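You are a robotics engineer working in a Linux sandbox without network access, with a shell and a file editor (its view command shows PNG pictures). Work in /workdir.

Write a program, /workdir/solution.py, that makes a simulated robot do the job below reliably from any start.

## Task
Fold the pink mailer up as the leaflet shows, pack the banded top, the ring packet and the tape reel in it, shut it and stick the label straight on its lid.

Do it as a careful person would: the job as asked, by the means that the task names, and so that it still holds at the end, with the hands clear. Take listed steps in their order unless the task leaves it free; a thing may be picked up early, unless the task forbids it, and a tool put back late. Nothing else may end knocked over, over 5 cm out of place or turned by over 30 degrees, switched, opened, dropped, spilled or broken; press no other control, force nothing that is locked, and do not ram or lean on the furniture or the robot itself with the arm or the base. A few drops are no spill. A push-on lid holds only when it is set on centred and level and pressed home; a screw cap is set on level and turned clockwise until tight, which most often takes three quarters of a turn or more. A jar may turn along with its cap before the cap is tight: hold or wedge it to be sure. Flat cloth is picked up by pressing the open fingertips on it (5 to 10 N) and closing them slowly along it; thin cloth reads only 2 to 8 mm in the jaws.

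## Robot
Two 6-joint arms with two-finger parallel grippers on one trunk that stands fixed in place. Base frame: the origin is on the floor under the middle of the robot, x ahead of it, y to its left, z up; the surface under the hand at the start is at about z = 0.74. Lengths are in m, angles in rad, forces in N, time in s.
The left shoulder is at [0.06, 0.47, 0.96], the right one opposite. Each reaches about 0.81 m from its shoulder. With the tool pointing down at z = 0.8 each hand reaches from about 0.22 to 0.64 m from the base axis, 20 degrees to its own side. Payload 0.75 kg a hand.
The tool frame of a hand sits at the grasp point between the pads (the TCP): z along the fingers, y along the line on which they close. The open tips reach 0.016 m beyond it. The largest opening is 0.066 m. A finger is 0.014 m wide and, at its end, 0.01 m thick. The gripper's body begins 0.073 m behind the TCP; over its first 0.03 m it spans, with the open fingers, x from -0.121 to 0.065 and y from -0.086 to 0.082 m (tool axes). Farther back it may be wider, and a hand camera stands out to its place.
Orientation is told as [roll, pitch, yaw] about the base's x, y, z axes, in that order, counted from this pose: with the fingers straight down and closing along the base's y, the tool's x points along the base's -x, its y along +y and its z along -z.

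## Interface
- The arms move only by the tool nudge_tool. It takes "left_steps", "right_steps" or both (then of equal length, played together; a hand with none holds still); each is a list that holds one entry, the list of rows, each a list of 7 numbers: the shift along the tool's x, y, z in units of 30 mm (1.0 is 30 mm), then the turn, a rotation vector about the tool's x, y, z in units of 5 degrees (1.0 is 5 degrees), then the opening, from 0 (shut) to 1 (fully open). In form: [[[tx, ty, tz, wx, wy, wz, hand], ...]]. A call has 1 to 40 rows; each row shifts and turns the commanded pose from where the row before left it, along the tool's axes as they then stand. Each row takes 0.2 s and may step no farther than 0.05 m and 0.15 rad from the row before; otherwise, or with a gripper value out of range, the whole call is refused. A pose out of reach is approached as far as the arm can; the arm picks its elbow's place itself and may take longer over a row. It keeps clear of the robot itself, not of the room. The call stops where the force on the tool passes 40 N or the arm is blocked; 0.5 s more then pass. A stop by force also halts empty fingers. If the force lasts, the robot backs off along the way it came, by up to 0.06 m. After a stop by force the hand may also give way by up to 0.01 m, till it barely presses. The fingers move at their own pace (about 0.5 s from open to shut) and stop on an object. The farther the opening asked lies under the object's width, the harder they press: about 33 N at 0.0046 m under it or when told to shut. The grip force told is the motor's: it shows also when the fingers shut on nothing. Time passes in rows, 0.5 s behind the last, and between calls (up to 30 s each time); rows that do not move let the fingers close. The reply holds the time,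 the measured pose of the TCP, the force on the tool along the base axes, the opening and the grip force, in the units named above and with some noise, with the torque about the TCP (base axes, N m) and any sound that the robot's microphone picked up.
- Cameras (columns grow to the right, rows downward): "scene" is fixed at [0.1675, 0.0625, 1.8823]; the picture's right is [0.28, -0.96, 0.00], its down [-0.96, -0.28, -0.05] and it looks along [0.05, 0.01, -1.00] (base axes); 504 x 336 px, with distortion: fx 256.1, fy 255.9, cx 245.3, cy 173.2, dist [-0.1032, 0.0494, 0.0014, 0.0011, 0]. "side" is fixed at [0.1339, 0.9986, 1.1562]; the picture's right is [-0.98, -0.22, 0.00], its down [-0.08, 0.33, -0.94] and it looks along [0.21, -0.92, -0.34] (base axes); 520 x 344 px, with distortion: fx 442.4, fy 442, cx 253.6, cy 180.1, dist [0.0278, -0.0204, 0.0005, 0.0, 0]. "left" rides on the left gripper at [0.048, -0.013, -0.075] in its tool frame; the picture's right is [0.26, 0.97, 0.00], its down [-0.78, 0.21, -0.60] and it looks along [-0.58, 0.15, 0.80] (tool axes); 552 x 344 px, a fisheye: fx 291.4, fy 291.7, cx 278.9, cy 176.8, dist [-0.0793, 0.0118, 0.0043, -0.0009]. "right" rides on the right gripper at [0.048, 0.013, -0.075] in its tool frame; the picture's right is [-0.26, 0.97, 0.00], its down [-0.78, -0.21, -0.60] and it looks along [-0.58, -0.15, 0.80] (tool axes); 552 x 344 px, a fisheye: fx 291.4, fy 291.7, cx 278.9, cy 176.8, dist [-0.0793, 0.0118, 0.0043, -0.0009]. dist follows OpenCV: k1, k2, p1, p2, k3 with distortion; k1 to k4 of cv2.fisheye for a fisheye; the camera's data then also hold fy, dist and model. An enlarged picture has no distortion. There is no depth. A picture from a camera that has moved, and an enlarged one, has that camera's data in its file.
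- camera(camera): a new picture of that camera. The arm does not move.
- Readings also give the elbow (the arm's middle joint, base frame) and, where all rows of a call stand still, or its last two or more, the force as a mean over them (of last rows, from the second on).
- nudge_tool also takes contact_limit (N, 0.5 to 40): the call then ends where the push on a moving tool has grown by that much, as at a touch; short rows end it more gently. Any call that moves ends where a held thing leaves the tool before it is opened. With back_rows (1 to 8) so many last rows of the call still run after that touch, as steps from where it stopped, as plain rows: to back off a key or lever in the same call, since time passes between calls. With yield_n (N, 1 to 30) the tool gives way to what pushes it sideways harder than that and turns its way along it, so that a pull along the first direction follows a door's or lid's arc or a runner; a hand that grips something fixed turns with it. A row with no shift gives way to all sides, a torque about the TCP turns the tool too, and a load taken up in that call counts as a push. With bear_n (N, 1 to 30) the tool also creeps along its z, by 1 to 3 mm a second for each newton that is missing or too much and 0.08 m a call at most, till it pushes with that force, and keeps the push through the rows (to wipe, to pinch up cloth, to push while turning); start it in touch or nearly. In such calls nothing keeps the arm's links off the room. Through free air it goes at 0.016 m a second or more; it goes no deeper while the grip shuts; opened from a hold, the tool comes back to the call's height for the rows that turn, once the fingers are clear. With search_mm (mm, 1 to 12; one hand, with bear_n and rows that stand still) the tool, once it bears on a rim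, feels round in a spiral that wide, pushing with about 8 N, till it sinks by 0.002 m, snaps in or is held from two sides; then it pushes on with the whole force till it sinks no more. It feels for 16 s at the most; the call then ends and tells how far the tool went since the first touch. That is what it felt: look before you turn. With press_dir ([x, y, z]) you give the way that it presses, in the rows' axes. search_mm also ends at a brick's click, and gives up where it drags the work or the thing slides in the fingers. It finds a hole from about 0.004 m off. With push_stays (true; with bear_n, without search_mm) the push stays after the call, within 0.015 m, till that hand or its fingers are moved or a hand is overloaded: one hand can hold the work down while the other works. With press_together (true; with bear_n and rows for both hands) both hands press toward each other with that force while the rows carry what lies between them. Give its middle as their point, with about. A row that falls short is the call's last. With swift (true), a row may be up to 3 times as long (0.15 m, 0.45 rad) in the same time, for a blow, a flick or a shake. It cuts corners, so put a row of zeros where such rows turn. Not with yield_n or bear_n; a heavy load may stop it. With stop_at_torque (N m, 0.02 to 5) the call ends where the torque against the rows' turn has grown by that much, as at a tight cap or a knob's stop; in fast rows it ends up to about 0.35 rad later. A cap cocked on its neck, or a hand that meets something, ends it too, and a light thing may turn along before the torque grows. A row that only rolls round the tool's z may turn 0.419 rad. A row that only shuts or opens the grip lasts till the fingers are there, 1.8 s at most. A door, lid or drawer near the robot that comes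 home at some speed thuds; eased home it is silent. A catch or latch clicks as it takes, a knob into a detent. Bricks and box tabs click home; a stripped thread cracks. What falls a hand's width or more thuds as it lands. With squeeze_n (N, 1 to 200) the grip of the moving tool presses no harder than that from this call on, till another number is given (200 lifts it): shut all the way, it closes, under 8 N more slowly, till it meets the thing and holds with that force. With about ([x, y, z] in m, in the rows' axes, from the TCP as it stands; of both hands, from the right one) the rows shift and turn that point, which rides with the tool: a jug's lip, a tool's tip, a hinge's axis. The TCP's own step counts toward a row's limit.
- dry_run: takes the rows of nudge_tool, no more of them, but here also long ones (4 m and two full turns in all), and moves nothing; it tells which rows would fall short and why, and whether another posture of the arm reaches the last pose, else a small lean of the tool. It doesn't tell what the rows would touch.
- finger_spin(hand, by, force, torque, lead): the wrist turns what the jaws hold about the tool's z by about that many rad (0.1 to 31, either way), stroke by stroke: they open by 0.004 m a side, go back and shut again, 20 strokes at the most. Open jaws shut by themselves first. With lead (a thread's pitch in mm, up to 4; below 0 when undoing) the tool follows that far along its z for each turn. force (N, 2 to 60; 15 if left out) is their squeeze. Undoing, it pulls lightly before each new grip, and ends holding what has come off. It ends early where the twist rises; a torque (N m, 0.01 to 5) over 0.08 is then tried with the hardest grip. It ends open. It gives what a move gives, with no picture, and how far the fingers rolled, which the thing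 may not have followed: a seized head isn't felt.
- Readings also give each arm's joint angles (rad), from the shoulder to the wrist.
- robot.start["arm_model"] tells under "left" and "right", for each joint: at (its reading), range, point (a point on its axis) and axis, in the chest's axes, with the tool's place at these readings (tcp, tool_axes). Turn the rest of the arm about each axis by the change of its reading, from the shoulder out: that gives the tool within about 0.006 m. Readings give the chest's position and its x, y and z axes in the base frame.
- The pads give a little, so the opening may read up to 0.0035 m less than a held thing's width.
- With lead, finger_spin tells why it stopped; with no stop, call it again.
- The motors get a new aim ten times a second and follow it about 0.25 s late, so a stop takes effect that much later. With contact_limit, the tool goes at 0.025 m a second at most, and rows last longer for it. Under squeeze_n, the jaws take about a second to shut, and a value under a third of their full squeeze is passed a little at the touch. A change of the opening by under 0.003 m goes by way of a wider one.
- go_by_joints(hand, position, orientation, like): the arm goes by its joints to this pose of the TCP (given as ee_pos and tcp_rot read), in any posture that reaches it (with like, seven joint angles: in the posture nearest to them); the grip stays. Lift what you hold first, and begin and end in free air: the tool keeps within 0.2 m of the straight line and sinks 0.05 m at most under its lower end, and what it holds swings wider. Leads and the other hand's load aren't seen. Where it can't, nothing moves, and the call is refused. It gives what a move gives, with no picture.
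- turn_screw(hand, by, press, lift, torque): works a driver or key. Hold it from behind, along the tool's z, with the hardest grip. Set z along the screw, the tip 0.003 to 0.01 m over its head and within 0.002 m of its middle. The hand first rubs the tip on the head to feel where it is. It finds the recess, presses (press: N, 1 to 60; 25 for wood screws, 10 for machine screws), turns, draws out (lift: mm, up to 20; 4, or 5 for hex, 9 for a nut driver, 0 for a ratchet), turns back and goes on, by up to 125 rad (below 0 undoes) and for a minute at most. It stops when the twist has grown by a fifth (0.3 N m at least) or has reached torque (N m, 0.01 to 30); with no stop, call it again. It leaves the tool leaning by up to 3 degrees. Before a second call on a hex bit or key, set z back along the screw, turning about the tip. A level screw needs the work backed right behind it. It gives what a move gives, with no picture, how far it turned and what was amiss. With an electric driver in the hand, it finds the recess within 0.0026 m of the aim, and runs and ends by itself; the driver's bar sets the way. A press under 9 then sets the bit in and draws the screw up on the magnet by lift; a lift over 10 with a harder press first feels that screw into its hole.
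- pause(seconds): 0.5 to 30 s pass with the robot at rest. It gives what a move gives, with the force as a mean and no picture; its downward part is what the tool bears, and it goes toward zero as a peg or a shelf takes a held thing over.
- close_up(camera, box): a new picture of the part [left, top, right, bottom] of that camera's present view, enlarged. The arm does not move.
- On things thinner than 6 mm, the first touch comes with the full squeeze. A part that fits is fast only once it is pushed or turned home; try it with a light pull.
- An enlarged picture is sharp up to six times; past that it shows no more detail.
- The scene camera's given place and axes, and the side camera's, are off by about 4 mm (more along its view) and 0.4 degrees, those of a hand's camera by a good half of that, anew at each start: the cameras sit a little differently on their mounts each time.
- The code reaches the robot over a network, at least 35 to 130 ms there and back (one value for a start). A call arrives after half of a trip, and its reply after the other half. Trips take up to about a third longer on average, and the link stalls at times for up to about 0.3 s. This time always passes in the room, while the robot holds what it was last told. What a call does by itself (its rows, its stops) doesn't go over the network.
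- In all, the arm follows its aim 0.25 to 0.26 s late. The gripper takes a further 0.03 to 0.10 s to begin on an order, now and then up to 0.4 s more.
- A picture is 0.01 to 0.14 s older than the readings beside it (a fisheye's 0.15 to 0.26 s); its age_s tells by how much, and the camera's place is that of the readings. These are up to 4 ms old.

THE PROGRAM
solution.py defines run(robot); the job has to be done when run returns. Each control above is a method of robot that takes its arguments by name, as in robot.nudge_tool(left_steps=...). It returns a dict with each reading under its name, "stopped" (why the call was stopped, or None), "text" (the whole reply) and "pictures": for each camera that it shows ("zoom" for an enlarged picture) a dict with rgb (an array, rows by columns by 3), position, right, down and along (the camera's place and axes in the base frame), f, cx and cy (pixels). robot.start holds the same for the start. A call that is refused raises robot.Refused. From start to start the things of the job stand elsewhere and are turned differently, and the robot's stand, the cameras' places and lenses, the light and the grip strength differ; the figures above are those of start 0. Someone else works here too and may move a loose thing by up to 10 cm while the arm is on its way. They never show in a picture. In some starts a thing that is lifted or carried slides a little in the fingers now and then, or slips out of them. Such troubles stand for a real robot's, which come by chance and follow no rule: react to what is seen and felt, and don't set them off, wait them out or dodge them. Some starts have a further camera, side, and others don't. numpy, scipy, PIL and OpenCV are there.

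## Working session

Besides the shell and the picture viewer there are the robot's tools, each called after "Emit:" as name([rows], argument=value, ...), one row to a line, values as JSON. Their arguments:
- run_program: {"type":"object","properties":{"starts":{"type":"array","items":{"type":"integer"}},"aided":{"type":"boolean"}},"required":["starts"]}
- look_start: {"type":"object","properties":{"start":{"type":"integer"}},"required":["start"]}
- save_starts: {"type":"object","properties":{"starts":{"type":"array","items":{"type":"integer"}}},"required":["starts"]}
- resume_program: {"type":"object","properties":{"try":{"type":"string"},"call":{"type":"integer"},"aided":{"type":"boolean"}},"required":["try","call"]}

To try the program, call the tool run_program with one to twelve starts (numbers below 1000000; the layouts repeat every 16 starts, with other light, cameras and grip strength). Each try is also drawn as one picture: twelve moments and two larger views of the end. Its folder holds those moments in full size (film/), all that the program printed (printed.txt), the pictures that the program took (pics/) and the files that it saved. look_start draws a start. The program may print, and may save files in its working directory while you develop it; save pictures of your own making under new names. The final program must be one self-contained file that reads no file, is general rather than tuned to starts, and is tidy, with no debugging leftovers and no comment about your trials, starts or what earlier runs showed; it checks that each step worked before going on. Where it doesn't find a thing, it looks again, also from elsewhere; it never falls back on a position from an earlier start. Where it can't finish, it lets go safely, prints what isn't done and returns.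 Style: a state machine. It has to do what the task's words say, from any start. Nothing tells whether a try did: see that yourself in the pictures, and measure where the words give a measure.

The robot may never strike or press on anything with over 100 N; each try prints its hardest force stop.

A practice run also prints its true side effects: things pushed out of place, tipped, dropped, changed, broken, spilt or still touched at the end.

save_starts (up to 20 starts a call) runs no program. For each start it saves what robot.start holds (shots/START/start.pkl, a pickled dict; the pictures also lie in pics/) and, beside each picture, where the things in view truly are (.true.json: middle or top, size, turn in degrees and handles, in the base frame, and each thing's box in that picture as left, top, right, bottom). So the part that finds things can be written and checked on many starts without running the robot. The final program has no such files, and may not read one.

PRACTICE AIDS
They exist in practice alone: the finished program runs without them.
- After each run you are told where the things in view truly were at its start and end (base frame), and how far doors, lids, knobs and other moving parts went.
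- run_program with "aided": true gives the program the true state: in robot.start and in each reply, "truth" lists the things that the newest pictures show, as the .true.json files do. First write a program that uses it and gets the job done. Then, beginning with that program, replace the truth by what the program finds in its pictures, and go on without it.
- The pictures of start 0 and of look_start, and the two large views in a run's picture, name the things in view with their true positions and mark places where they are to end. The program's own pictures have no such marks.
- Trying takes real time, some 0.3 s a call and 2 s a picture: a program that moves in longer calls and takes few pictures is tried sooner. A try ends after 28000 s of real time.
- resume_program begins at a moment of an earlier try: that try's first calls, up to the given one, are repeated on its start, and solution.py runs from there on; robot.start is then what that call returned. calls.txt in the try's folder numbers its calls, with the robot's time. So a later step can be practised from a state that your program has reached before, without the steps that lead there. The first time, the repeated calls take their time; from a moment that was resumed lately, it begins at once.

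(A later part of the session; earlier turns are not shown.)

```bash
cd /workdir; cat src/d_job.py; cat lk.py; cat t14.py; cat sh.py
```

```text
# ---------------------------------------------------------------- the state machine

TRIES = 4
STATION_X, STATION_Y = 0.355, 0.03
# After trouble a state is entered again, except for these, which start over from an earlier one.
START_OVER = {"lift_walls": ("square_up",), "smooth_label": ("stick_label",)}
WALLS = {"back": (55, 100), "front": (55, 100)}
OPEN_LID = {"lid": (-6, 75), "tuck": (0, 115)}


class Job(Work):
    """Each state does one step, checks it, and gives the state that follows, with that state's arguments."""

    def __init__(self, robot):
        super().__init__(robot)
        self.undone = ["fold the mailer up", *("pack the " + name for name in GOODS), "shut the lid", "stick the label on"]
        self.edge = self.feeder = self.line = None

    def run(self):
        state, troubles = ("survey",), Counter()
        while state:
            try:
                state = self.enter(*state)
            except (Trouble, ValueError) as trouble:
                self.let_go()
                troubles[state] += 1
                if troubles[state] == TRIES:
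                    print("Stopped: %s. Not done: %s." % (trouble, "; ".join(self.undone)))
                    return
                state = START_OVER.get(state[0], state)

    def enter(self, name, *arguments):
        return getattr(self, name)(*arguments)

    def done(self, goal):
        with suppress(ValueError):
            self.undone.remove(goal)

    # -- getting ready

    def survey(self):
        """Find the blank, and use it as the target by which arms and cameras are calibrated."""
        self.hands_off()
        self.limber()
        self.place, above = self.search_blank()
        views = [found for hand in HANDS for found in self.blank_views(hand)]
        again = self.search_blank()[0]
        require(np.abs((again.x - self.place.x) / [0.003, 0.003, 0.02]).max() < 1, "the blank has moved")
        self.place = calibrate_arms(self.body, self.place, views)
        calibrate_scene(self.body, self.place, above)
        self.edge = table_edge(self.body.picture("scene"))
        return ("make_room",)

    def make_room(self):
        """Choose the line on which the blank fits between the feeder and the board, and clear goods off it."""
        self.feeder = self.search_label().at(corners((-60, -20), (60, 100), 0))[:, 1].max()
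        self.park("right")
        for _ in range(len(GOODS) + 1):
            view, low, high = next(self.table_views())
            plan = Plan(view, low, high, TABLE + BOARD, 0.003)
            self.line = np.clip(board_edge(plan) - 0.275, self.feeder + 0.25, max(0, self.feeder + 0.28))
            spots = {name: find_good(view, name, low, high, TABLE + 0.014) for name in GOODS}
            spots = {name: spot for name, spot in spots.items() if spot is not None}
            near = [name for name, spot in spots.items() if footprint(name, spot)[:, 1].min() < self.line + 0.268]
            if not near:
                return ("square_up",)
            self.move_aside(near[0], spots, plan, self.line + 0.29)
        raise Trouble("the goods could not be moved out of the mailer's way")

    def square_up(self):
        """Lay the blank square to the robot, with its front edge on the table."""
        self.hands_off()
        goal = Place(max(0.30, self.edge + 0.118), self.line, 0)
        for _ in range(6):
            self.look()
            if self.folds.get("back", 0) > 15:
                return ("fold_back",)
            if np.abs((goal.x - self.place.x) / [0.008, 0.012, 0.05]).max() < 1:
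                return ("lift_walls",)
            self.shove(goal)
        raise Trouble("the mailer could not be squared up")

    # -- folding

    def lift_walls(self):
        """Get both long walls off the table."""
        self.hold("right", "floor")
        self.pinch_flap("left")
        self.unpin()
        self.loose = {"back": (0, 100)}
        self.tip_blank()
        self.break_creases()
        self.hands_off()
        self.look()
        require(self.folds["back"] > 15, "the back wall did not rise")
        return ("fold_back",)

    def fold_back(self):
        self.hold("left", "flap")
        self.drag(Place(max(0.37, self.edge + 0.118), self.line, 0))
        self.overfold_back(150)
        self.hold("left", "flap")
        require(self.folds["back"] > 62, "the back wall does not stand")
        return ("fold_front",)

    def fold_front(self):
        self.hold("left", "flap")
        self.drag(Place(0.415, self.line, 0))
        self.overfold_front(150)
        self.loose["front"] = (0, 100)
        self.hold("left", "flap")
        require(self.folds["front"] > 60, "the front wall does not stand")
        self.loose = dict(WALLS)
        return "fold_ears", "right"

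    def fold_ears(self, hand):
        self.hold(other(hand), "flap")
        for wall in WALLS:
            self.push_ear(hand, wall)
        self.spread_ears(hand)
        return ("fold_ears", "left") if hand == "right" else ("erect_walls", "left", "flap", ("raise_side", "left"))

    def erect_walls(self, hand, spot, then):
        """Bring both long walls upright."""
        self.hold(other(hand), spot)
        self.loose = {"back": WALLS["back"]}
        for attempt in range(3):
            self.look_aside(hand, WALLS)
            leaning = [wall for wall in WALLS if self.folds[wall] < (84 if attempt == 0 and spot == "flap" else 79)]
            if not leaning:
                return then
            for wall in leaning:
                self.erect(hand, wall)
        raise Trouble("the long walls do not stay upright")

    def raise_side(self, hand):
        outer = hand + " outer"
        self.hold(other(hand), "flap" if hand == "left" else "side")
        self.loose[outer] = (0, 70)
        if self.folds.get(outer, 0) < 30:
            self.pinch_flap(hand)
            self.stand_flap(hand)
            self.hold(self.anchor.hand, self.anchor.spot)
        require(self.folds[outer] > 30, "the %s side wall did not rise" % hand)
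        return "roll_side", hand

    def roll_side(self, hand):
        """Roll a side wall over the ears till its tab clicks; if it does not, press on the wall."""
        clicks = self.body.clicks
        if not self.anchor:
            self.hold(other(hand), "flap" if hand == "left" else "side")
        self.loose.pop(hand + " outer", None)
        self.roll_flap(hand)
        if self.body.clicks == clicks:
            self.hold(hand, "side")
        require(self.body.clicks > clicks, "the tab of the %s side wall did not click" % hand)
        if hand == "left":
            return "shift", max(STATION_Y, self.feeder + 0.315), ("raise_side", "right")
        return "shift", STATION_Y, ("erect_walls", "right", "side", ("pack", 0))

    def shift(self, y, then):
        """Bring the mailer to where the hands have room beside it."""
        goal = Place(STATION_X, y, 0)
        for _ in range(3):
            self.hands_off()
            self.look()
            if np.abs((goal.x - self.place.x) / [0.015, 0.018, 0.1]).max() < 1:
                return then
            self.carry("left", goal)
        raise Trouble("the mailer did not slide along")

    # -- packing

    def pack(self, index):
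        self.done("fold the mailer up")
        name = list(GOODS)[index]
        self.hands_off()
        self.look()
        spot = self.search_good(name)
        if (np.abs(self.place.local(vec(*spot[:2], TABLE))[:2]) > (70, 45)).any():
            self.lay_in(name, spot)
        self.done("pack the " + name)
        return ("pack", index + 1) if index + 1 < len(GOODS) else ("fold_tuck",)

    # -- shutting

    def fold_tuck(self):
        self.hold("left", "side")
        self.look_aside("right", {**WALLS, **OPEN_LID})
        self.roll_tuck("right")
        self.look_aside("right", {**WALLS, **OPEN_LID})
        require(self.folds["tuck"] > 35, "the tuck flap is not folded")
        return self.next_wing()

    def next_wing(self):
        for hand in ("right", "left"):
            if self.folds.get(hand + " wing", 0) < 70:
                return "fold_wing", hand
        return ("shut",)

    def fold_wing(self, hand):
        wing = hand + " wing"
        self.hold(other(hand), "side")
        self.look_aside(hand, {**WALLS, **OPEN_LID})
        self.pinch_wing(hand)
        self.park(hand)
        self.look({wing: (0, 100)})
        require(self.folds[wing] >= 70, "the %s wing of the lid is not folded" % hand)
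        return self.next_wing()

    def shut(self):
        self.hands_off()
        self.look()
        self.look_aside("left", {**WALLS, **OPEN_LID})
        if self.folds["front"] < 76:
            return "erect_walls", "left", "side", ("shut",)
        self.park("left")
        self.tuck_in("left")
        return ("press_home",)

    def press_home(self):
        self.hands_off()
        self.look({"lid": (30, 100)}, 0.4)
        self.look_aside("left", {"back": WALLS["back"], "lid": (0, 102)})
        require(self.folds["back"] + self.folds["lid"] > 165, "the lid has sprung open")
        self.press_lid("left")
        self.look_aside("left", {"back": WALLS["back"], "lid": (0, 102)})
        require(self.folds["back"] + self.folds["lid"] > 172, "the lid does not stay shut")
        self.done("shut the lid")
        return ("stick_label",)

    # -- the label

    def stick_label(self):
        self.hands_off()
        self.look()
        self.peel(self.search_label())
        self.lay_label()
        return ("smooth_label",)

    def smooth_label(self):
        self.hands_off()
        self.look(least=0.3)
        goal = self.label_goal()
        self.dab(goal + [*self.see_label(goal, vec(0, 0))[:2], 0])
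        self.hands_off()
        self.look(least=0.3)
        if abs(self.see_label(self.label_goal(), vec(0, 0))[2]) > np.radians(6):
            print("Not done: the label is on the lid, but not straight.")
        return None


def run(robot):
    Job(robot).run()
# re-run looks from dumps:  lk.py run:n ...
from dev import *
ims=[]
for a in sys.argv[1:]:
    r,n=a.split(':'); f=glob.glob(f'runs/{r}*/v{int(n):03d}_*.pkl')[0]
    v,T,n,px,folds,spans=undump(f); p,fo,fit=measure_mailer(v,Place(*px),folds,spans)
    print(a,ints((p.x-px)*[1000,1000,57.3]),round(fit,2),{k:round(fo.get(k,-99)) for k in spans},'true box',ints(p.local(T['pink mailer']['centre'])))
    im=overlay(v,p,fo); ev=np.dstack([(v.evidence*100+128).astype(np.uint8)]*3); ev[v.blocked>0]=(255,128,0)
    h=420; ims.append(np.vstack([cv2.resize(x,(int(x.shape[1]*h/x.shape[0]),h),interpolation=cv2.INTER_AREA) for x in (im,ev)]))
cv2.imwrite('v/a.png',np.hstack(ims))
from dev import *
import an9
for s in range(16):
    st=pickle.load(open(f'shots/{s}/start.pkl','rb')); v=View(st['pictures']['scene'])
    plan=Plan(v,(0.12,-0.25),(0.36,0.2),TABLE,0.005)
    T=an9.truth(s); T=T if isinstance(T,dict) else {t['name']:t for t in T}
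    bare=(np.abs(plan.red)<0.1)&(np.abs(plan.blue)<0.1)&(plan.light>-0.35)
    print(s,'%.3f'%(T['label']['centre'][0]-0.128),'cam %.2f'%v.t[0],''.join('%d'%min(9,x*10) for x in bare.mean(1)),' '.join('%.1f'%x for x in np.median(plan.light,1)[::4]))
# montage of the snapshots of the newest run:  sh.py cols scale [pattern] [run]
import sys,glob,os
from mont import mont
D=sys.argv[4] if len(sys.argv)>4 else max(glob.glob('/workdir/runs/*'),key=os.path.getmtime)
pat=sys.argv[3] if len(sys.argv)>3 else 's*'
F=sorted(sum([glob.glob(f'{D}/{p}.png') for p in pat.split(',')],[])); print(D,len(F))
if not F: F=[D+"/film.png"]
mont(F,'/workdir/v/a.png',int(sys.argv[1]),float(sys.argv[2]))
```

```bash
cd /workdir; ls runs | tail -8; for d in runs/094*; do echo "#### $d"; cat $d/notes.txt | cut -c1-210; done
```

```text
090_start30
091_start23
092_start23
093_start26
094_start17
094_start22
094_start25
094_start26
#### runs/094_start17
== [0] t0 survey
  calibrated 12 [0.309 0.047 0.267]
== [45] t63 make_room
  find tape reel left [0.263 0.294 0.   ] [0.263, 0.293, 0.75]
  edge 0.192 feeder -0.242 line 0.038
== [60] t96 square_up
  [62] look (0,0,0) 0.98  ||  | box(3,-3,2) y-0.3 t0
  [67] look (3,-2,2) 0.97  ||  | box(3,-2,2) y-0.6 t0
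== [67] t109 lift_walls
  [70] look (0,0,0) 0.98  ||  | box(4,-2,2) y-0.5 t0
  [76] look (0,1,0) 0.98  ||  | box(3,-3,1) y-0.5 t0
  [117] look (1,0,1) 0.96 B28 || LI10 LT14 | box(4,-3,1) y-0.1 t0
== [117] t208 fold_back
  [118] look (0,0,0) 0.95 B28 || LI10 LT14 | box(3,-3,1) y-0.1 t0
  [124] look (0,0,0) 0.95 B28 || B28 F17 LI10 LT14 | box(3,-2,2) y-0.1 t0
  [126] look (0,0,0) 0.96 B26 || B26 F17 LI10 LT14 | box(4,-2,2) y-0.7 t0
  [131] STOP swing_fork<overfold_back stopped in row 4 (right hand): the held thing left the tool; the commanded pose is now the measured one
  [135] look (1,0,0) 0.98 B85 || B84 F17 LI10 LT14 | box(4,-3,1) y-0.3 t0
== [135] t268 fold_front
  [136] look (0,0,0) 0.97 B85 || B84 F17 LI10 LT14 | box(4,-3,1) y-0.3 t0
  [138] look (-1,-1,0) 0.98 B82 || B81 F18 LI10 LT14 | box(4,-2,2) y-0.2 t0
  [146] look (-5,-3,10) 0.40 B70 F80 || B81 F46 LI10 LT8 | box(4,39,2) y-0.2 t0
  [148] look (0,-6,1) 0.97 B81 F45 || B81 F46 LI10 LT8 | box(4,-3,2) y-0.2 t0
  [148] TROUBLE Trouble('the mailer has moved under the hand') hold:201<fold_front:113
      L(-148,2,5) e(0,2,-1) F(-2,-2,21) w66 | B81 F46 LI10 LT8 | box(4,-3,2) y-0.2 t0
== [155] t320 fold_front
  [156] look (1,0,0) 0.98 B81 F45 || LI10 LT10 | box(4,-4,2) y-0.3 t0
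  [161] look (0,0,0) 0.97 B81 F45 || B81 F46 LI10 LT10 | box(4,-3,2) y-0.3 t0
  [163] look (20,-2,7) 0.97 B81 F45 || B80 F45 LI10 LT10 | box(4,-3,2) y-0.2 t0
  [171] look (6,2,1) 0.96 B81 F79 || B80 F84 LI10 LT10 | box(4,-4,1) y-0.6 t0
== [171] t368 fold_ears right
  [172] look (0,0,0) 0.98 B81 F79 || B80 F84 LI10 LT10 | box(4,-4,2) y-0.6 t0
  [173] TROUBLE Trouble('a hand cannot follow its path') push_ear:396<fold_ears:121
      L(-146,-1,4) e(0,1,-1) F(-1,-2,17) w66 R(174,74,91) e(0,0,0) F(3,-12,3) w33 | B80 F84 LI10 LT10 | box(4,-4,2) y-0.6 t0
== [183] t388 fold_ears right
  [184] look (1,-1,0) 0.98 B81 F79 || LI10 LT10 | box(4,-3,2) y-0.4 t0
  [189] look (0,0,0) 0.97 B81 F79 || B80 F84 LI10 LT10 | box(5,-3,2) y-0.4 t0
  [190] TROUBLE Trouble('a hand cannot follow its path') push_ear:396<fold_ears:121
      L(-142,0,4) e(0,0,-2) F(-2,-2,20) w66 R(175,75,89) e(0,0,0) F(3,-13,2) w46 | B80 F84 LI10 LT10 | box(5,-3,2) y-0.4 t0
== [200] t414 fold_ears right
  [201] look (1,-1,0) 0.98 B80 F79 || LI10 LT10 | box(5,-3,2) y-0.5 t0
  [206] look (-1,0,0) 0.98 B80 F79 || B80 F83 LI10 LT10 | box(4,-2,2) y-0.6 t0
  [207] TROUBLE Trouble('a hand cannot follow its path') push_ear:396<fold_ears:121
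      L(-141,1,5) e(1,0,-1) F(-3,-3,20) w66 R(174,74,90) e(0,0,0) F(2,-14,3) w59 | B80 F83 LI10 LT10 | box(4,-2,2) y-0.6 t0
== [217] t440 fold_ears right
  [218] look (1,-1,0) 0.98 B80 F79 || LI10 LT10 | box(5,-4,1) y-0.4 t0
  [222] look (0,-1,0) 0.97 B80 F79 || B80 F83 LI10 LT10 | box(4,-2,2) y-0.5 t0
  [223] TROUBLE Trouble('a hand cannot follow its path') push_ear:396<fold_ears:121
      L(-143,0,4) e(0,-1,-2) F(-4,-5,20) w66 R(174,74,90) e(0,0,0) F(3,-10,3) w66 | B80 F83 LI10 LT10 | box(4,-2,2) y-0.5 t0
END undone: ['fold the mailer up', 'pack the banded top', 'pack the ring packet', 'pack the tape reel', 'shut the lid', 'stick the label on'] t465 LI10 LT10 | box(5,-2,2) y-0.5 t0
    label-lid (317,-227,-45) yaw -10.0 tilt 0 [0.814, 0.816]
#### runs/094_start22
== [0] t0 survey
  calibrated 12 [ 0.384 -0.029 -0.619]
== [45] t60 make_room
  edge 0.174 feeder -0.308 line -0.018
== [50] t72 square_up
  [52] look (0,0,0) 0.99  ||  | box(6,1,1) y-0.5 t0
  [55] STOP both<shove stopped in row 12 (right hand): the force on the tool passed its limit at 40 N (the readings are from after the stop); the commanded pose is now the measured on
  [55] TROUBLE Trouble('stopped in row 12 (right hand): the force on the tool passed its limit at 40 N (the readings are from after the stop); the commanded pose is now the measured one') both:226<shove:233<squ
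      L(-12,-149,5) e(0,0,0) F(-2,-6,1) w0 R(112,3,8) e(0,0,0) F(2,-1,1) w0 |  | box(24,-36,2) y8.5 t0
== [66] t99 square_up
  [67] look (-42,3,9) 0.99  ||  | box(5,0,2) y-1.0 t0
  [72] look (9,2,-2) 0.97  ||  | box(5,-1,2) y-0.3 t0
  [77] look (3,0,-3) 0.98  ||  | box(4,-1,2) y-0.6 t0
  [82] look (1,3,0) 0.98  ||  | box(4,-2,2) y-0.6 t0
== [82] t124 lift_walls
  [85] look (0,0,0) 0.99  ||  | box(4,-2,2) y-0.5 t0
  [89] look (0,1,0) 0.98  ||  | box(4,-2,1) y-0.5 t0
  [100] STOP pinch_flap<lift_walls stopped in row 6 (right hand): the force on the tool passed its limit at 40 N (the readings are from after the stop); the commanded pose is now the measured one
  [100] TROUBLE Trouble('stopped in row 6 (right hand): the force on the tool passed its limit at 40 N (the readings are from after the stop); the commanded pose is now the measured one') pinch_flap:275<lift_wa
      L(-183,-24,52) e(0,0,0) F(0,-2,-1) w2 R(-1,-15,7) e(0,0,0) F(0,-1,0) w0 | LI23 LO10 LT28 | box(-1,-2,2) y-0.5 t0
== [110] t172 square_up
  [111] look (0,1,0) 0.93  || LI6 LT10 | box(4,-2,2) y-0.6 t0
== [111] t172 lift_walls
  [112] look (0,0,0) 0.93  || LI6 LT10 | box(4,-2,2) y-0.6 t0
  [116] look (0,1,0) 0.93  || LT10 | box(4,-1,1) y-0.6 t0
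  edge left True False
  [163] look (3,4,2) 0.98 B30 || LI10 LT12 | box(4,-2,1) y-0.5 t0
== [163] t273 fold_back
  [164] look (0,0,0) 0.97 B30 || LI10 LT12 | box(4,-2,1) y-0.5 t0
  [169] look (0,0,0) 0.97 B30 || B28 F16 LI10 LT12 | box(4,-2,2) y-0.4 t0
  [171] look (-1,1,0) 0.98 B27 || B26 F17 LI9 LT12 | box(5,-2,2) y-0.5 t0
  [176] STOP swing_fork<overfold_back stopped in row 5 (right hand): the held thing left the tool; the commanded pose is now the measured one
  [180] look (-1,-1,-1) 0.95 B79 || B78 F17 LBE-7 LI9 LT12 | box(5,-2,2) y-0.7 t0
== [180] t331 fold_front
  [181] look (0,0,0) 0.95 B79 || B78 F17 LBE-7 LI9 LT12 | box(5,-2,2) y-0.7 t0
  [183] look (0,-1,0) 0.96 B78 || B77 F18 LBE-7 LI9 LT12 | box(5,-2,2) y-0.3 t0
  [191] look (11,1,2) 0.96 B77 F82 || B77 F82 LBE-7 LI9 LT12 | box(4,-2,1) y-0.7 t0
== [191] t373 fold_ears right
  [192] look (0,0,0) 0.96 B77 F82 || B77 F82 LBE-7 LI9 LT12 | box(5,-2,1) y-0.7 t0
== [203] t406 fold_ears left
  [208] look (-2,-1,0) 0.97 B71 F67 || LI9 LT12 RBE81 RFE90 | box(6,-2,2) y-0.5 t0
  [212] look (1,1,0) 0.96 B71 F67 || B71 F67 RBE81 RFE89 | box(6,-2,1) y-0.4 t0
== [223] t457 erect_walls left flap
  [225] look (0,0,0) 0.97 B70 F67 || B70 F67 RBE81 RFE89 | box(5,-3,2) y-0.5 t0
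  [228] ASIDE (1,0,0) 0.92 B70 F67 || B70 F67 RBE81 RFE89 | box(5,-3,2) y-0.5 t0
  [239] ASIDE (1,0,0) 0.79 B87 F81 || B85 F82 RBE81 RFE89 | box(5,-3,2) y-0.7 t0
== [239] t487 raise_side left
  [241] look (1,0,0) 0.95 B86 || B85 F82 RBE81 RFE89 | box(5,-2,2) y-0.6 t0
  [250] look (0,-1,0) 0.97 B86 LO42 || B85 F82 RBE81 RFE89 | box(4,-3,2) y-0.8 t0
== [250] t514 roll_side left
  [255] roll_flap<roll_side heard: click
== [257] t535 shift 0.03
  [262] look (-1,2,0) 0.96 B85 || RBE81 RFE89 | box(6,-3,1) y-0.1 t0
  [268] look (5,-3,0) 0.96 B85 || LBE89 LFE89 LI100 LO90 LT79 | box(5,-2,1) y-0.2 t0
== [268] t557 raise_side right
  [269] look (0,0,0) 0.94 B85 || LBE89 LFE89 LI100 LO90 LT79 | box(5,-2,1) y-0.2 t0
  [273] look (0,-1,0) 0.97 B85 || B84 F82 LBE89 LFE89 LI99 LO90 LT80 | box(4,-2,2) y-0.2 t1
  [290] look (1,0,0) 0.93 B85 RO47 || B84 F82 LBE89 LFE89 LI94 LO90 LT85 | box(6,-3,3) y-0.4 t1
== [290] t599 roll_side right
  [295] roll_flap<roll_side heard: click
== [297] t620 shift 0.03
  [302] look (-1,2,0) 0.96 B85 || LBE89 LFE89 LI93 LO90 LT86 | box(5,-3,1) y-1.2 t0
== [302] t628 erect_walls right side
  [303] look (0,0,0) 0.97 B85 || LBE89 LFE89 LI93 LO90 LT86 | box(5,-3,1) y-1.1 t0
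  [307] look (0,-1,0) 0.93 B85 || B84 F82 LBE89 LFE89 LI93 LO90 LT86 | box(4,-3,2) y-1.0 t0
  [310] ASIDE (0,2,0) 0.98 B85 F81 || B84 F82 LBE89 LFE89 LI93 LO90 LT86 | box(7,-3,2) y-0.7 t0
== [310] t639 pack 0
  [315] look (0,1,0) 0.97 B85 || LBE89 LFE89 LI93 LO90 LT86 | box(5,-3,1) y-1.3 t0
  find banded top left [0.476 0.331 1.344] [0.478, 0.328, 0.757]
== [330] t676 pack 1
  [332] look (-1,0,0) 0.95 B85 || LBE89 LFE89 LI93 LO90 LT86 | box(5,-3,1) y-1.3 t0
  find ring packet left [0.409 0.37  1.134] [0.412, 0.368, 0.757]
== [345] t706 pack 2
  [347] look (1,-1,0) 0.96 B85 || LBE89 LFE89 LI93 LO90 LT86 | box(5,-3,1) y-1.2 t0
  find tape reel left [0.329 0.347 0.   ] [0.332, 0.345, 0.757]
== [361] t736 fold_tuck
  [363] look (1,-1,0) 0.96 B85 || LBE89 LFE89 LI93 LO90 LT86 | box(5,-4,1) y-1.3 t0
  [367] look (0,0,0) 0.95 B85 || B84 F82 LBE89 LFE89 LI93 LO90 LT86 | box(5,-3,3) y-1.1 t1
  [370] ASIDE (0,4,0) 0.97 B85 F80 Lid0 Tk1 || B84 F82 LBE89 LFE89 LI93 LO90 LT86 | box(9,-4,2) y-1.0 t1
  [379] ASIDE (-3,1,-2) 0.97 B84 F81 Lid7 Tk54 || B84 F82 LBE89 LFE89 LI93 LO90 LT86 Lid6 Tk54 | box(6,-2,2) y-0.5 t0
== [379] t776 fold_wing right
  [381] look (-3,-1,-2) 0.94 B85 || B84 F82 LBE89 LFE89 LI93 LO90 LT86 Lid6 Tk54 | box(4,-2,2) y-0.3 t0
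  [384] ASIDE (0,2,0) 0.97 B85 F81 Lid7 Tk54 || B84 F82 LBE89 LFE89 LI93 LO90 LT86 Lid6 Tk54 | box(6,-2,2) y-0.5 t0
  [390] look (0,0,0) 0.95 B84 RW53 || B84 F82 LBE89 LFE89 LI93 LO90 LT86 Lid5 Tk53 | box(5,-2,2) y-0.4 t0
  [390] TROUBLE Trouble('the right wing of the lid is not folded') fold_wing:210
      L(-77,-14,78) e(-1,0,-2) F(0,0,17) w48 | B84 F82 LBE89 LFE89 LI93 LO90 LT86 Lid5 Tk53 | box(5,-2,2) y-0.4 t0
== [396] t812 fold_wing right
  [397] look (-2,2,0) 0.95 B84 || LBE89 LFE89 LI93 LO90 LT87 RW93 Tk53 | box(4,-2,1) y-0.7 t0
  [402] look (0,0,0) 0.92 B84 || B84 F82 LBE89 LFE89 LI93 LO90 LT87 Lid5 Tk53 | box(4,-2,3) y-0.6 t1
  [405] ASIDE (1,2,0) 0.96 B85 F81 Lid4 Tk53 || B84 F82 LBE89 LFE89 LI93 LO90 LT87 Lid5 Tk53 | box(6,-3,2) y-0.5 t0
  [411] look (0,0,0) 0.97 B83 RW52 || B84 F82 LBE89 LFE89 LI93 LO90 LT87 Lid5 Tk53 | box(4,-2,2) y-0.8 t0
  [411] TROUBLE Trouble('the right wing of the lid is not folded') fold_wing:210
      L(-76,-14,78) e(-1,-1,-2) F(0,-1,16) w47 | B84 F82 LBE89 LFE89 LI93 LO90 LT87 Lid5 Tk53 | box(4,-2,2) y-0.8 t0
== [417] t852 fold_wing right
  [418] look (0,1,0) 0.97 B83 || LBE89 LFE89 LI92 LO90 LT87 RW95 Tk53 | box(4,-2,1) y-0.2 t0
  [422] look (0,0,0) 0.96 B83 || B84 F82 LBE89 LFE89 LI92 LO90 LT87 Lid5 Tk53 | box(4,-2,2) y-0.2 t0
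  [425] ASIDE (0,2,0) 0.96 B84 F81 Lid5 Tk52 || B84 F82 LBE89 LFE89 LI92 LO90 LT87 Lid5 Tk53 | box(6,-2,2) y0.0 t0
  [431] look (0,0,0) 0.97 B83 RW52 || B83 F82 LBE89 LFE90 LI92 LO90 LT87 Lid4 Tk53 | box(4,-2,1) y-0.3 t0
  [431] TROUBLE Trouble('the right wing of the lid is not folded') fold_wing:210
      L(-76,-15,78) e(-1,-1,-2) F(0,-2,18) w47 | B83 F82 LBE89 LFE90 LI92 LO90 LT87 Lid4 Tk53 | box(4,-2,1) y-0.3 t0
== [437] t891 fold_wing right
  [438] look (-1,1,0) 0.97 B83 || LBE89 LFE89 LI92 LO90 LT88 RW97 Tk53 | box(4,-3,1) y-0.6 t0
  [443] look (0,0,0) 0.97 B83 || B83 F82 LBE89 LFE89 LI92 LO90 LT88 Lid5 Tk53 | box(4,-3,2) y-0.6 t1
  [446] ASIDE (1,3,0) 0.95 B84 F81 Lid4 Tk52 || B83 F82 LBE89 LFE89 LI92 LO90 LT88 Lid5 Tk53 | box(7,-4,2) y-0.3 t0
  [452] look (0,0,0) 0.96 B84 RW52 || B84 F82 LBE89 LFE89 LI92 LO90 LT88 Lid4 Tk52 | box(4,-3,1) y-0.7 t0
  [452] TROUBLE Trouble('the right wing of the lid is not folded') fold_wing:210
      L(-76,-14,78) e(0,0,-2) F(0,-1,18) w47 | B84 F82 LBE89 LFE89 LI92 LO90 LT88 Lid4 Tk52 | box(4,-3,1) y-0.7 t0
END undone: ['shut the lid', 'stick the label on'] t932 LBE89 LFE89 LI90 LO90 LT89 RW99 Tk52 | box(3,-5,1) y-0.7 t0
    label-lid (401,-77,-46) yaw 1.0 tilt 0 [0.814, 0.816]
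#### runs/094_start25
== [0] t0 survey
  calibrated 12 [0.362 0.087 0.136]
== [45] t62 make_room
  edge 0.189 feeder -0.261 line 0.019
== [50] t73 square_up
  [52] look (0,0,0) 0.98  ||  | box(-1,-7,1) y0.2 t0
  [57] look (12,5,3) 0.97  ||  | box(0,-7,2) y0.4 t0
  [62] look (2,0,-1) 0.97  ||  | box(1,-7,2) y-0.4 t0
== [62] t95 lift_walls
  [65] look (0,0,0) 0.98  ||  | box(1,-8,2) y-0.5 t0
  [71] look (1,2,0) 0.98  ||  | box(1,-7,1) y-0.3 t0
  edge left False False
  [97] STOP enter_fork<tip_blank stopped in row 14 (right hand): the force on the tool passed its limit at 40 N (the readings are from after the stop); the commanded pose is now the measured on
  [97] TROUBLE Trouble('stopped in row 14 (right hand): the force on the tool passed its limit at 40 N (the readings are from after the stop); the commanded pose is now the measured one') enter_fork:297<tip_bla
      L(-181,-31,72) e(0,0,0) F(0,0,0) w2 R(129,172,66) e(0,0,0) F(-7,13,-10) w66 | LI34 LO11 LT15 | box(-2,-6,18) y0.6 t10
== [108] t175 square_up
  [109] look (0,-29,3) 0.98 B0 || LI16 LT4 | box(0,-8,2) y0.4 t0
  [114] look (2,-2,0) 0.97 B0 || LI16 LT4 | box(1,-7,2) y-0.2 t0
== [114] t185 lift_walls
  [117] look (0,0,0) 0.98 B0 || LI16 LT4 | box(1,-8,2) y-0.2 t0
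  [121] look (1,1,0) 0.98 B0 || LT4 | box(0,-7,1) y-0.1 t0
  [151] look (2,-7,4) 0.96 B31 || LI18 LT4 | box(0,-8,1) y-0.1 t0
== [151] t265 fold_back
  [152] look (0,0,0) 0.97 B31 || LI18 LT4 | box(0,-8,1) y-0.1 t0
  [158] look (0,0,0) 0.96 B31 || B30 F14 LI18 LT4 | box(1,-8,2) y-0.0 t0
  [160] look (-2,-1,0) 0.98 B29 || B28 F13 LI18 LT4 | box(1,-8,2) y0.1 t0
  [165] STOP swing_fork<overfold_back stopped in row 4 (right hand): the held thing left the tool; the commanded pose is now the measured one
  [169] look (0,1,0) 0.96 B85 || B83 F13 LI18 LT4 | box(1,-8,1) y-0.4 t0
== [169] t324 fold_front
  [170] look (0,0,0) 0.96 B85 || B83 F13 LI18 LT4 | box(1,-8,2) y-0.4 t0
  [172] look (-2,0,0) 0.97 B82 || B81 F13 LI18 LT4 | box(1,-7,2) y-0.0 t0
  [180] look (50,4,14) 0.98 B81 F29 || B80 F30 LI13 | box(-1,-8,2) y0.3 t0
  [180] TROUBLE Trouble('the mailer has moved under the hand') hold:201<fold_front:113
      L(-152,2,4) e(0,2,-1) F(-2,-2,19) w65 | B80 F30 LI13 | box(-1,-8,2) y0.3 t0
== [186] t374 fold_front
  [187] look (-1,1,0) 0.98 B81 F29 || LI14 | box(-1,-8,1) y0.5 t0
  [194] look (0,0,0) 0.98 B81 F29 || B80 F30 LI14 LT3 | box(-1,-8,2) y0.5 t0
  [196] look (25,-2,9) 0.98 B81 F29 || B80 F30 LI14 LT3 | box(0,-8,1) y-0.3 t0
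  [196] TROUBLE Trouble('the mailer did not slide along') drag:211<fold_front:110
      L(-146,-3,5) e(1,0,-1) F(0,-2,17) w66 | B80 F30 LI14 LT3 | box(0,-8,1) y-0.3 t0
== [202] t394 fold_front
  [203] look (0,0,0) 0.97 B81 F29 || LI14 LT3 | box(0,-7,1) y-0.4 t0
  [207] look (0,0,0) 0.97 B81 F29 || B80 F30 LI14 LT3 | box(0,-7,2) y-0.3 t0
  [209] look (21,-2,8) 0.98 B80 F29 || B79 F30 LI14 LT3 | box(0,-8,2) y-0.3 t0
  [217] look (4,1,1) 0.98 B80 F84 || B79 F84 LI14 LT3 | box(-1,-8,2) y-0.3 t0
== [217] t442 fold_ears right
  [218] look (0,0,0) 0.97 B80 F84 || B79 F84 LI14 LT3 | box(0,-8,2) y-0.2 t0
== [229] t473 fold_ears left
  [234] look (-2,0,-1) 0.98 B72 F70 || LI14 LT3 | box(-1,-8,1) y0.4 t0
  [238] look (0,0,0) 0.98 B72 F70 || B71 F70 RBE83 RFE88 | box(0,-8,2) y0.3 t0
== [249] t519 erect_walls left flap
  [251] look (1,0,0) 0.95 B69 F68 || B68 F68 RBE83 RFE88 | box(-1,-8,2) y0.4 t0
  [254] ASIDE (2,1,0) 0.93 B69 F67 || B68 F68 RBE83 RFE88 | box(0,-9,2) y0.4 t0
  [265] ASIDE (0,1,0) 0.85 B85 F84 || B84 F85 RBE83 RFE88 | box(0,-7,2) y0.3 t0
== [265] t550 raise_side left
  [267] look (0,1,0) 0.96 B86 || B84 F85 RBE83 RFE88 | box(0,-7,2) y0.3 t0
  [276] look (-1,0,1) 0.96 B83 LO42 || B81 F85 RBE83 RFE88 | box(-1,-7,2) y-0.3 t0
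== [276] t577 roll_side left
  [294] look (-2,1,1) 0.97 B81 || LBE89 LFE89 LI105 LO90 LT74 | box(-1,-7,1) y-0.3 t0
  [301] look (0,0,0) 0.97 B81 || B80 F84 LBE89 LFE89 LI105 LO90 LT75 | box(-1,-7,2) y-0.3 t0
  [301] TROUBLE Trouble('the tab of the left side wall did not click') roll_side:158
      L(-76,-14,79) e(-2,0,-1) F(-1,-1,19) w47 | B80 F84 LBE89 LFE89 LI105 LO90 LT75 | box(-1,-7,2) y-0.3 t0
== [307] t638 roll_side left
  [308] look (0,-1,0) 0.97 B81 || LBE89 LFE89 LI104 LO90 LT75 | box(-1,-7,1) y-0.3 t0
  [312] look (1,1,0) 0.96 B81 || B80 F84 RBE82 RFE88 | box(0,-6,2) y-0.5 t0
  [330] look (-2,1,1) 0.98 B81 || LBE89 LFE89 LI103 LO90 LT76 | box(-1,-7,1) y0.3 t0
  [336] look (0,1,0) 0.96 B81 || B80 F84 LBE89 LFE89 LI101 LO90 LT78 | box(0,-6,2) y0.2 t0
  [336] TROUBLE Trouble('the tab of the left side wall did not click') roll_side:158
      L(-74,-15,80) e(0,-2,0) F(-2,-2,17) w47 | B80 F84 LBE89 LFE89 LI101 LO90 LT78 | box(0,-6,2) y0.2 t0
== [342] t703 roll_side left
  [343] look (0,0,0) 0.97 B81 || LBE90 LFE89 LI100 LO90 LT79 | box(-1,-6,1) y-0.2 t0
  [348] look (0,0,0) 0.96 B81 || B80 F84 RBE82 RFE88 | box(-1,-7,1) y-0.3 t0
  [366] look (-3,0,1) 0.97 B81 || LBE89 LFE89 LI102 LO90 LT78 | box(-1,-7,1) y0.2 t0
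  [370] look (0,0,0) 0.97 B81 || B80 F84 LBE89 LFE89 LI99 LO90 LT80 | box(-1,-7,2) y0.1 t0
  [370] TROUBLE Trouble('the tab of the left side wall did not click') roll_side:158
      L(-76,-15,79) e(-1,-1,-1) F(-3,-2,19) w47 | B80 F84 LBE89 LFE89 LI99 LO90 LT80 | box(-1,-7,2) y0.1 t0
== [376] t768 roll_side left
  [377] look (0,0,0) 0.97 B81 || LBE89 LFE89 LI99 LO90 LT80 | box(-1,-7,1) y0.1 t0
  [381] look (0,1,0) 0.97 B81 || B80 F84 RBE82 RFE88 | box(-1,-7,2) y-0.1 t0
  [399] look (-2,0,1) 0.98 B81 || LBE89 LFE89 LI101 LO90 LT78 | box(-2,-7,1) y-0.0 t0
  [405] look (0,0,0) 0.98 B81 || B81 F83 LBE90 LFE90 LI100 LO90 LT80 | box(-2,-7,1) y-0.1 t0
  [405] TROUBLE Trouble('the tab of the left side wall did not click') roll_side:158
      L(-74,-14,79) e(1,0,-1) F(-3,-2,21) w47 | B81 F83 LBE90 LFE90 LI100 LO90 LT80 | box(-2,-7,1) y-0.1 t0
END undone: ['fold the mailer up', 'pack the banded top', 'pack the ring packet', 'pack the tape reel', 'shut the lid', 'stick the label on'] t835 LBE89 LFE89 LI98 LO90 LT81 | box(-1,-7,1) y-0.1 t0
    label-lid (324,-207,-45) yaw -14.0 tilt 0 [0.814, 0.816]
#### runs/094_start26
== [0] t0 survey
  calibrated 12 [0.324 0.056 0.363]
== [45] t62 make_room
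  edge 0.192 feeder -0.262 line 0.018
== [50] t73 square_up
  [52] look (0,0,0) 0.99  ||  | box(0,2,1) y0.2 t0
  [57] look (1,1,0) 0.96  ||  | box(-1,2,2) y0.4 t0
== [57] t87 lift_walls
  [60] look (0,0,0) 0.98  ||  | box(0,2,2) y0.4 t0
  [66] look (0,1,0) 0.98  ||  | box(0,1,1) y0.5 t0
  [102] look (7,3,1) 0.93 B30 || LI9 LT14 | box(-1,2,2) y0.1 t0
== [102] t180 fold_back
  [103] look (0,0,0) 0.93 B31 || LI9 LT14 | box(-1,2,2) y0.1 t0
  [107] look (0,0,0) 0.92 B31 || B29 F17 LI9 LT14 | box(-1,2,2) y0.0 t0
  [109] look (-1,0,0) 0.90 B28 || B27 F18 LI9 LT14 | box(-1,2,2) y0.0 t0
  [114] STOP swing_fork<overfold_back stopped in row 4 (right hand): the held thing left the tool; the commanded pose is now the measured one
  [118] look (1,-1,-1) 0.96 B83 || B81 F18 LI9 LT14 | box(-2,1,2) y0.7 t0
== [118] t238 fold_front
  [119] look (0,0,0) 0.96 B83 || B81 F18 LI9 LT14 | box(-2,1,2) y0.7 t0
  [121] look (0,-1,0) 0.97 B80 || B79 F18 LI9 LT14 | box(-2,1,2) y0.6 t0
  [129] look (7,0,2) 0.96 B80 F73 || B79 F81 LI9 LT14 | box(-1,2,1) y0.0 t0
== [129] t280 fold_ears right
  [130] look (0,0,0) 0.97 B80 F73 || B79 F81 LI9 LT14 | box(-1,2,1) y0.0 t0
== [141] t312 fold_ears left
  [146] look (0,0,0) 0.93 B75 F67 || LI9 LT14 | box(-1,2,2) y0.3 t0
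  [150] look (0,0,0) 0.92 B75 F67 || B74 F67 RBE80 RFE88 | box(-1,2,1) y0.3 t0
== [161] t359 erect_walls left flap
  [163] look (-1,0,0) 0.95 B69 F69 || B68 F69 RBE80 RFE88 | box(-2,2,1) y0.1 t0
  [166] ASIDE (2,0,0) 0.89 B69 F67 || B68 F69 RBE80 RFE88 | box(-2,0,1) y-0.1 t0
  [177] ASIDE (1,0,0) 0.79 B85 F81 || B84 F81 RBE80 RFE88 | box(-2,1,2) y-0.4 t0
== [177] t389 raise_side left
  [179] look (0,0,0) 0.98 B85 || B84 F81 RBE80 RFE88 | box(-2,2,2) y-0.2 t0
  [188] look (-1,1,0) 0.96 B83 LO44 || B82 F81 RBE80 RFE88 | box(-2,3,1) y-0.3 t0
== [188] t411 roll_side left
  [193] roll_flap<roll_side heard: click
== [195] t432 shift 0.0527361023531121
  [200] look (1,1,0) 0.98 B82 || LFE89 LO90 LT80 | box(-2,2,1) y0.4 t0
  [206] look (6,-4,1) 0.98 B82 || LBE89 LFE89 LI100 LO90 LT79 | box(-2,2,1) y0.5 t0
== [206] t454 raise_side right
  [207] look (0,0,0) 0.98 B82 || LBE89 LFE89 LI100 LO90 LT79 | box(-2,2,1) y0.5 t0
  [213] look (10,1,-3) 0.59 B84 || B81 F81 LBE89 LFE89 LI100 LO90 LT79 | box(-1,-8,2) y3.1 t0
  [215] look (10,1,-3) 0.61 B84 || B81 F81 LBE89 LFE89 LI100 LO90 LT79 | box(-1,-8,2) y3.2 t0
  [234] look (3,4,0) 0.53 B85 RO40 || B81 F81 LBE89 LFE89 LI97 LO90 LT83 | box(4,-10,4) y3.0 t1
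  [236] look (-3,1,0) 0.95 B81 RO44 || B81 F81 LBE89 LFE89 LI97 LO90 LT83 | box(0,3,3) y-0.1 t1
== [236] t501 roll_side right
  [241] roll_flap<roll_side heard: click
== [243] t523 shift 0.03
  [248] look (0,0,-1) 0.93 B82 || LBE89 LFE89 LI96 LO90 LT83 | box(-2,2,1) y0.1 t0
  [254] look (1,2,0) 0.94 B82 || LBE89 LFE89 LI98 LO90 LT82 | box(-2,2,1) y-0.2 t0
== [254] t544 erect_walls right side
  [255] look (0,0,0) 0.95 B82 || LBE89 LFE89 LI98 LO90 LT82 | box(-2,2,1) y-0.3 t0
  [259] look (11,0,-1) 0.54 B85 || B81 F81 LBE89 LFE89 LI97 LO90 LT82 | box(-2,-10,2) y0.2 t0
  [261] look (11,0,-1) 0.54 B85 || B81 F81 LBE89 LFE89 LI97 LO90 LT82 | box(-2,-10,2) y0.3 t0
  [261] TROUBLE Trouble('the mailer does not look as it should') look:155<hold:200<erect_walls:127
      L(-75,-14,79) e(0,0,-1) F(-2,-3,18) w48 | B81 F81 LBE89 LFE89 LI97 LO90 LT82 | box(-2,2,2) y-0.3 t0
== [268] t562 erect_walls right side
  [269] look (-1,2,1) 0.96 B82 || LBE89 LFE89 LI96 LO90 LT84 | box(-2,2,1) y0.0 t0
  [273] look (11,0,0) 0.54 B85 || B81 F81 LBE89 LFE89 LI96 LO90 LT84 | box(-2,-10,2) y0.5 t0
  [275] look (11,0,0) 0.53 B85 || B81 F81 LBE89 LFE89 LI96 LO90 LT84 | box(-2,-10,2) y0.3 t0
  [275] TROUBLE Trouble('the mailer does not look as it should') look:155<hold:200<erect_walls:127
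      L(-75,-15,79) e(0,-1,-1) F(1,1,18) w48 | B81 F81 LBE89 LFE89 LI96 LO90 LT84 | box(-2,2,2) y0.0 t0
== [281] t578 erect_walls right side
  [282] look (-3,2,1) 0.96 B81 || LBE89 LFE89 LI95 LO90 LT85 | box(-2,2,1) y0.5 t0
  [286] look (11,0,0) 0.54 B84 || B81 F81 LBE89 LFE89 LI95 LO90 LT85 RT80 | box(-1,-9,2) y0.9 t0
  [288] look (11,0,0) 0.53 B84 || B81 F81 LBE89 LFE89 LI95 LO90 LT85 RT80 | box(-1,-9,2) y0.8 t0
  [288] TROUBLE Trouble('the mailer does not look as it should') look:155<hold:200<erect_walls:127
      L(-75,-15,78) e(0,-1,-2) F(-1,0,18) w48 | B81 F81 LBE89 LFE89 LI95 LO90 LT85 RT80 | box(-2,2,2) y0.5 t0
== [294] t595 erect_walls right side
  [295] look (-3,3,1) 0.94 B82 || LBE89 LFE89 LI94 LO90 LT85 | box(-2,2,1) y-0.1 t0
  [299] look (11,0,-1) 0.57 B84 || B81 F81 LBE89 LFE89 LI94 LO90 LT85 | box(-2,-9,2) y0.8 t1
  [301] look (11,0,-1) 0.56 B84 || B81 F81 LBE89 LFE89 LI94 LO90 LT85 | box(-2,-8,2) y0.8 t1
  [304] ASIDE (-10,4,1) 0.96 B82 F80 || B81 F81 LBE89 LFE89 LI94 LO90 LT85 | box(2,1,2) y-0.4 t1
== [304] t606 pack 0
  [309] look (-12,2,1) 0.92 B82 || LBE89 LFE89 LI94 LO90 LT85 | box(-2,2,1) y-0.3 t0
  find banded top left [0.422 0.394 1.728] [0.422, 0.396, 0.757]
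== [322] t643 pack 1
  [324] look (-2,0,0) 0.93 B82 || LBE89 LFE89 LI94 LO90 LT85 | box(-2,2,1) y0.5 t0
  find ring packet left [0.269 0.51  1.676] [0.268, 0.511, 0.748]
== [337] t675 pack 2
  [339] look (0,-1,0) 0.94 B82 || LBE89 LFE89 LI94 LO90 LT85 | box(-2,1,1) y0.4 t0
  find tape reel left [0.279 0.356 0.   ] [0.279, 0.359, 0.757]
== [355] t706 fold_tuck
  [357] look (5,-2,0) 0.93 B82 || LBE89 LFE89 LI94 LO90 LT85 | box(-1,1,1) y0.1 t0
  [362] look (10,1,-1) 0.56 B85 || B81 F81 LBE89 LFE89 LI94 LO90 LT85 | box(-1,-9,2) y0.9 t0
  [364] look (10,1,-1) 0.55 B85 || B81 F81 LBE89 LFE89 LI94 LO90 LT85 | box(-1,-9,2) y0.8 t0
  [367] ASIDE (-10,2,1) 0.97 B82 F81 Lid0 Tk1 || B82 F81 LBE89 LFE89 LI94 LO90 LT85 | box(1,1,2) y0.0 t0
  [376] ASIDE (-10,1,1) 0.97 B82 F81 Lid4 Tk55 || B82 F82 LBE89 LFE89 LI94 LO90 LT85 Lid3 Tk55 | box(0,1,1) y0.2 t0
== [376] t750 fold_wing right
  [378] look (0,-1,0) 0.58 B86 || B82 F82 LBE89 LFE89 LI94 LO90 LT85 Lid3 Tk55 | box(-3,-9,1) y0.9 t0
  [380] look (12,-1,0) 0.58 B86 || B82 F82 LBE89 LFE89 LI94 LO90 LT85 Lid3 Tk55 | box(-3,-9,1) y0.9 t0
  [383] ASIDE (-10,2,1) 0.96 B82 F81 Lid4 Tk54 || B82 F82 LBE89 LFE89 LI94 LO90 LT86 Lid3 Tk55 | box(-1,1,1) y0.2 t0
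  [389] look (1,1,1) 0.55 B84 RW91 || B82 F82 LBE89 LFE89 LI93 LO90 LT86 Tk54 | box(-3,-9,1) y-0.0 t0
  [391] look (7,0,1) 0.57 B84 RW92 || B82 F82 LBE89 LFE89 LI93 LO90 LT86 Tk54 | box(-3,-9,1) y-0.1 t0
== [391] t779 fold_wing left
  [395] look (0,1,0) 0.61 B83 || LBE89 LFE89 LI93 LO90 LT86 Tk54 | box(-2,-8,1) y0.4 t0
  [397] look (0,1,0) 0.61 B83 || LBE89 LFE89 LI93 LO90 LT86 Tk54 | box(-2,-8,1) y0.4 t0
  [401] look (0,1,0) 0.53 B84 || B82 F82 RBE89 RFE89 RI99 RW91 RO90 RT80 Tk54 | box(-2,-9,2) y0.3 t0
  [403] look (3,3,0) 0.55 B84 || B82 F82 RBE89 RFE89 RI99 RW91 RO90 RT80 Tk54 | box(-2,-9,2) y0.3 t0
  [406] ASIDE (-10,-1,-1) 0.85 B82 F81 Lid-1 Tk50 || B82 F82 RBE89 RFE89 RI99 RW91 RO90 RT80 Tk54 | box(-2,1,2) y0.9 t0
  [412] look (-10,-2,-2) 0.92 B93 LW3 || B91 F82 RBE90 RFE90 RI99 RW96 RO90 RT81 Tk54 | box(-2,2,1) y0.9 t0
  [412] TROUBLE Trouble('the left wing of the lid is not folded') fold_wing:210
      R(77,-3,78) e(2,0,-2) F(2,-2,19) w48 | B91 F82 LW4 RBE90 RFE90 RI99 RW96 RO90 RT81 Tk54 | box(-2,2,1) y0.9 t0
== [418] t828 fold_wing left
  [419] look (2,1,1) 0.92 B93 || LBE89 LFE90 LI93 LW4 LO90 LT86 Tk54 | box(-1,1,1) y0.9 t0
  [423] look (0,0,0) 0.90 B92 || B91 F82 RBE89 RFE89 RI99 RW93 RO90 RT80 Tk54 | box(-1,2,2) y1.2 t1
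  [426] ASIDE (1,-1,1) 0.95 B91 F81 Lid2 Tk54 || B91 F82 RBE89 RFE89 RI99 RW93 RO90 RT80 Tk54 | box(-3,1,2) y0.3 t0
  [432] look (-1,0,1) 0.94 B90 LW88 || B91 F82 RBE89 RFE89 RI96 RW91 RO90 RT83 Tk54 | box(-1,3,2) y0.3 t0
== [432] t860 shut
  [436] look (1,0,0) 0.93 B90 || LBE89 LFE90 LI93 LW93 LO90 LT86 Tk54 | box(-1,2,1) y0.4 t0
  [439] ASIDE (1,-3,0) 0.84 B89 F81 Lid2 Tk54 || B91 LBE89 LFE90 LI93 LW93 LO90 LT86 Tk54 | box(-5,1,1) y0.6 t0
== [452] t901 press_home
  [455] look (-3,3,1) 0.92 B90 Lid86 || LBE89 LFE90 LI93 LW92 LO90 LT86 Lid92 | box(-1,2,1) y0.7 t0
  [458] ASIDE (1,-4,-1) 0.95 B90 Lid84 || B91 LBE89 LFE90 LI93 LW92 LO90 LT86 Lid92 Tk88 | box(-5,1,1) y1.3 t0
  [466] ASIDE (1,-4,0) 0.95 B90 Lid97 || B91 LBE89 LFE90 LI93 LW92 LO90 LT86 Lid92 Tk88 | box(-6,0,1) y1.0 t0
== [466] t926 stick_label
  [468] look (0,0,0) 0.89 B90 || LBE89 LFE90 LI93 LW92 LO90 LT86 Lid92 | box(-2,2,1) y0.6 t0
  label fit [-0.444 -6.085 -2.714]
  label fit [-0.394  0.914 -1.386]
== [489] t968 smooth_label
  [492] look (0,1,0) 0.77 B90 || LBE89 LFE90 LI93 LW92 LO90 LT86 Lid92 | box(-2,2,1) y0.7 t0
  label fit [ 3.69   0.217 -0.055]
  [501] look (5,-9,0) 0.80 B89 || LBE89 LFE90 LI93 LW92 LO90 LT86 RT86 | box(-2,1,1) y0.8 t0
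  label fit [3.627 0.328 0.03 ]
END undone: ['stick the label on'] t1014 LBE89 LFE90 LI93 LW92 LO90 LT86 RT86 | box(-2,1,1) y0.8 t0
    label-lid (23,2,2) yaw 0.0 tilt 3 [0.812, 0.816]
```

```bash
cd /workdir; ls runs/094_start25/pics | head -40; ls runs/094_start25 | head -30; cat mont.py
```

```text
000_left.json
000_left.png
000_right.json
000_right.png
000_scene.json
000_scene.png
000_side.json
000_side.png
016_scene.json
016_scene.png
017_zoom.json
017_zoom.png
020_left.json
020_left.png
023_left.json
023_left.png
026_left.json
026_left.png
028_left.json
028_left.png
031_left.json
031_left.png
033_left.json
033_left.png
038_right.json
038_right.png
041_right.json
041_right.png
043_right.json
043_right.png
046_right.json
046_right.png
048_right.json
048_right.png
050_right.json
050_right.png
053_scene.json
053_scene.png
054_zoom.json
054_zoom.png
calls.txt
ck000_survey.pkl
ck045_make_room.pkl
ck050_square_up.pkl
ck062_lift_walls.pkl
ck108_square_up.pkl
ck114_lift_walls.pkl
ck151_fold_back.pkl
ck169_fold_front.pkl
ck186_fold_front.pkl
ck202_fold_front.pkl
ck217_fold_ears.pkl
ck229_fold_ears.pkl
ck249_erect_walls.pkl
ck265_raise_side.pkl
ck276_roll_side.pkl
ck307_roll_side.pkl
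ck342_roll_side.pkl
ck376_roll_side.pkl
film
film.png
notes.txt
pics
printed.txt
s098_trouble_scene.png
s100_trouble_side.png
s181_trouble_scene.png
s182_trouble_side.png
s197_trouble_scene.png
s198_trouble_side.png
import cv2,numpy as np,sys,os
def mont(files,out,cols=3,scale=1.0):
    L=[cv2.imread(f) if isinstance(f,str) else f for f in files]
    L=[cv2.resize(l,None,fx=scale,fy=scale,interpolation=cv2.INTER_CUBIC if scale>1 else cv2.INTER_AREA) for l in L]
    for l,f in zip(L,files):
        if isinstance(f,str):
            cv2.putText(l,os.path.basename(f)[:-4],(3,14),0,0.5,(0,0,0),3);cv2.putText(l,os.path.basename(f)[:-4],(3,14),0,0.5,(0,255,255),1)
    rows=[]
    W=max(l.shape[1] for l in L)
    for i in range(0,len(L),cols):
        r=L[i:i+cols]; H=max(l.shape[0] for l in r)
        o=np.zeros((H,W*cols,3),np.uint8)
        for j,l in enumerate(r): o[:l.shape[0],j*W:j*W+l.shape[1]]=l
        rows.append(o)
    cv2.imwrite(out,np.vstack(rows))
if __name__=='__main__':
    mont(sys.argv[3:],'/workdir/v/a.png',int(sys.argv[1]),float(sys.argv[2]))
```

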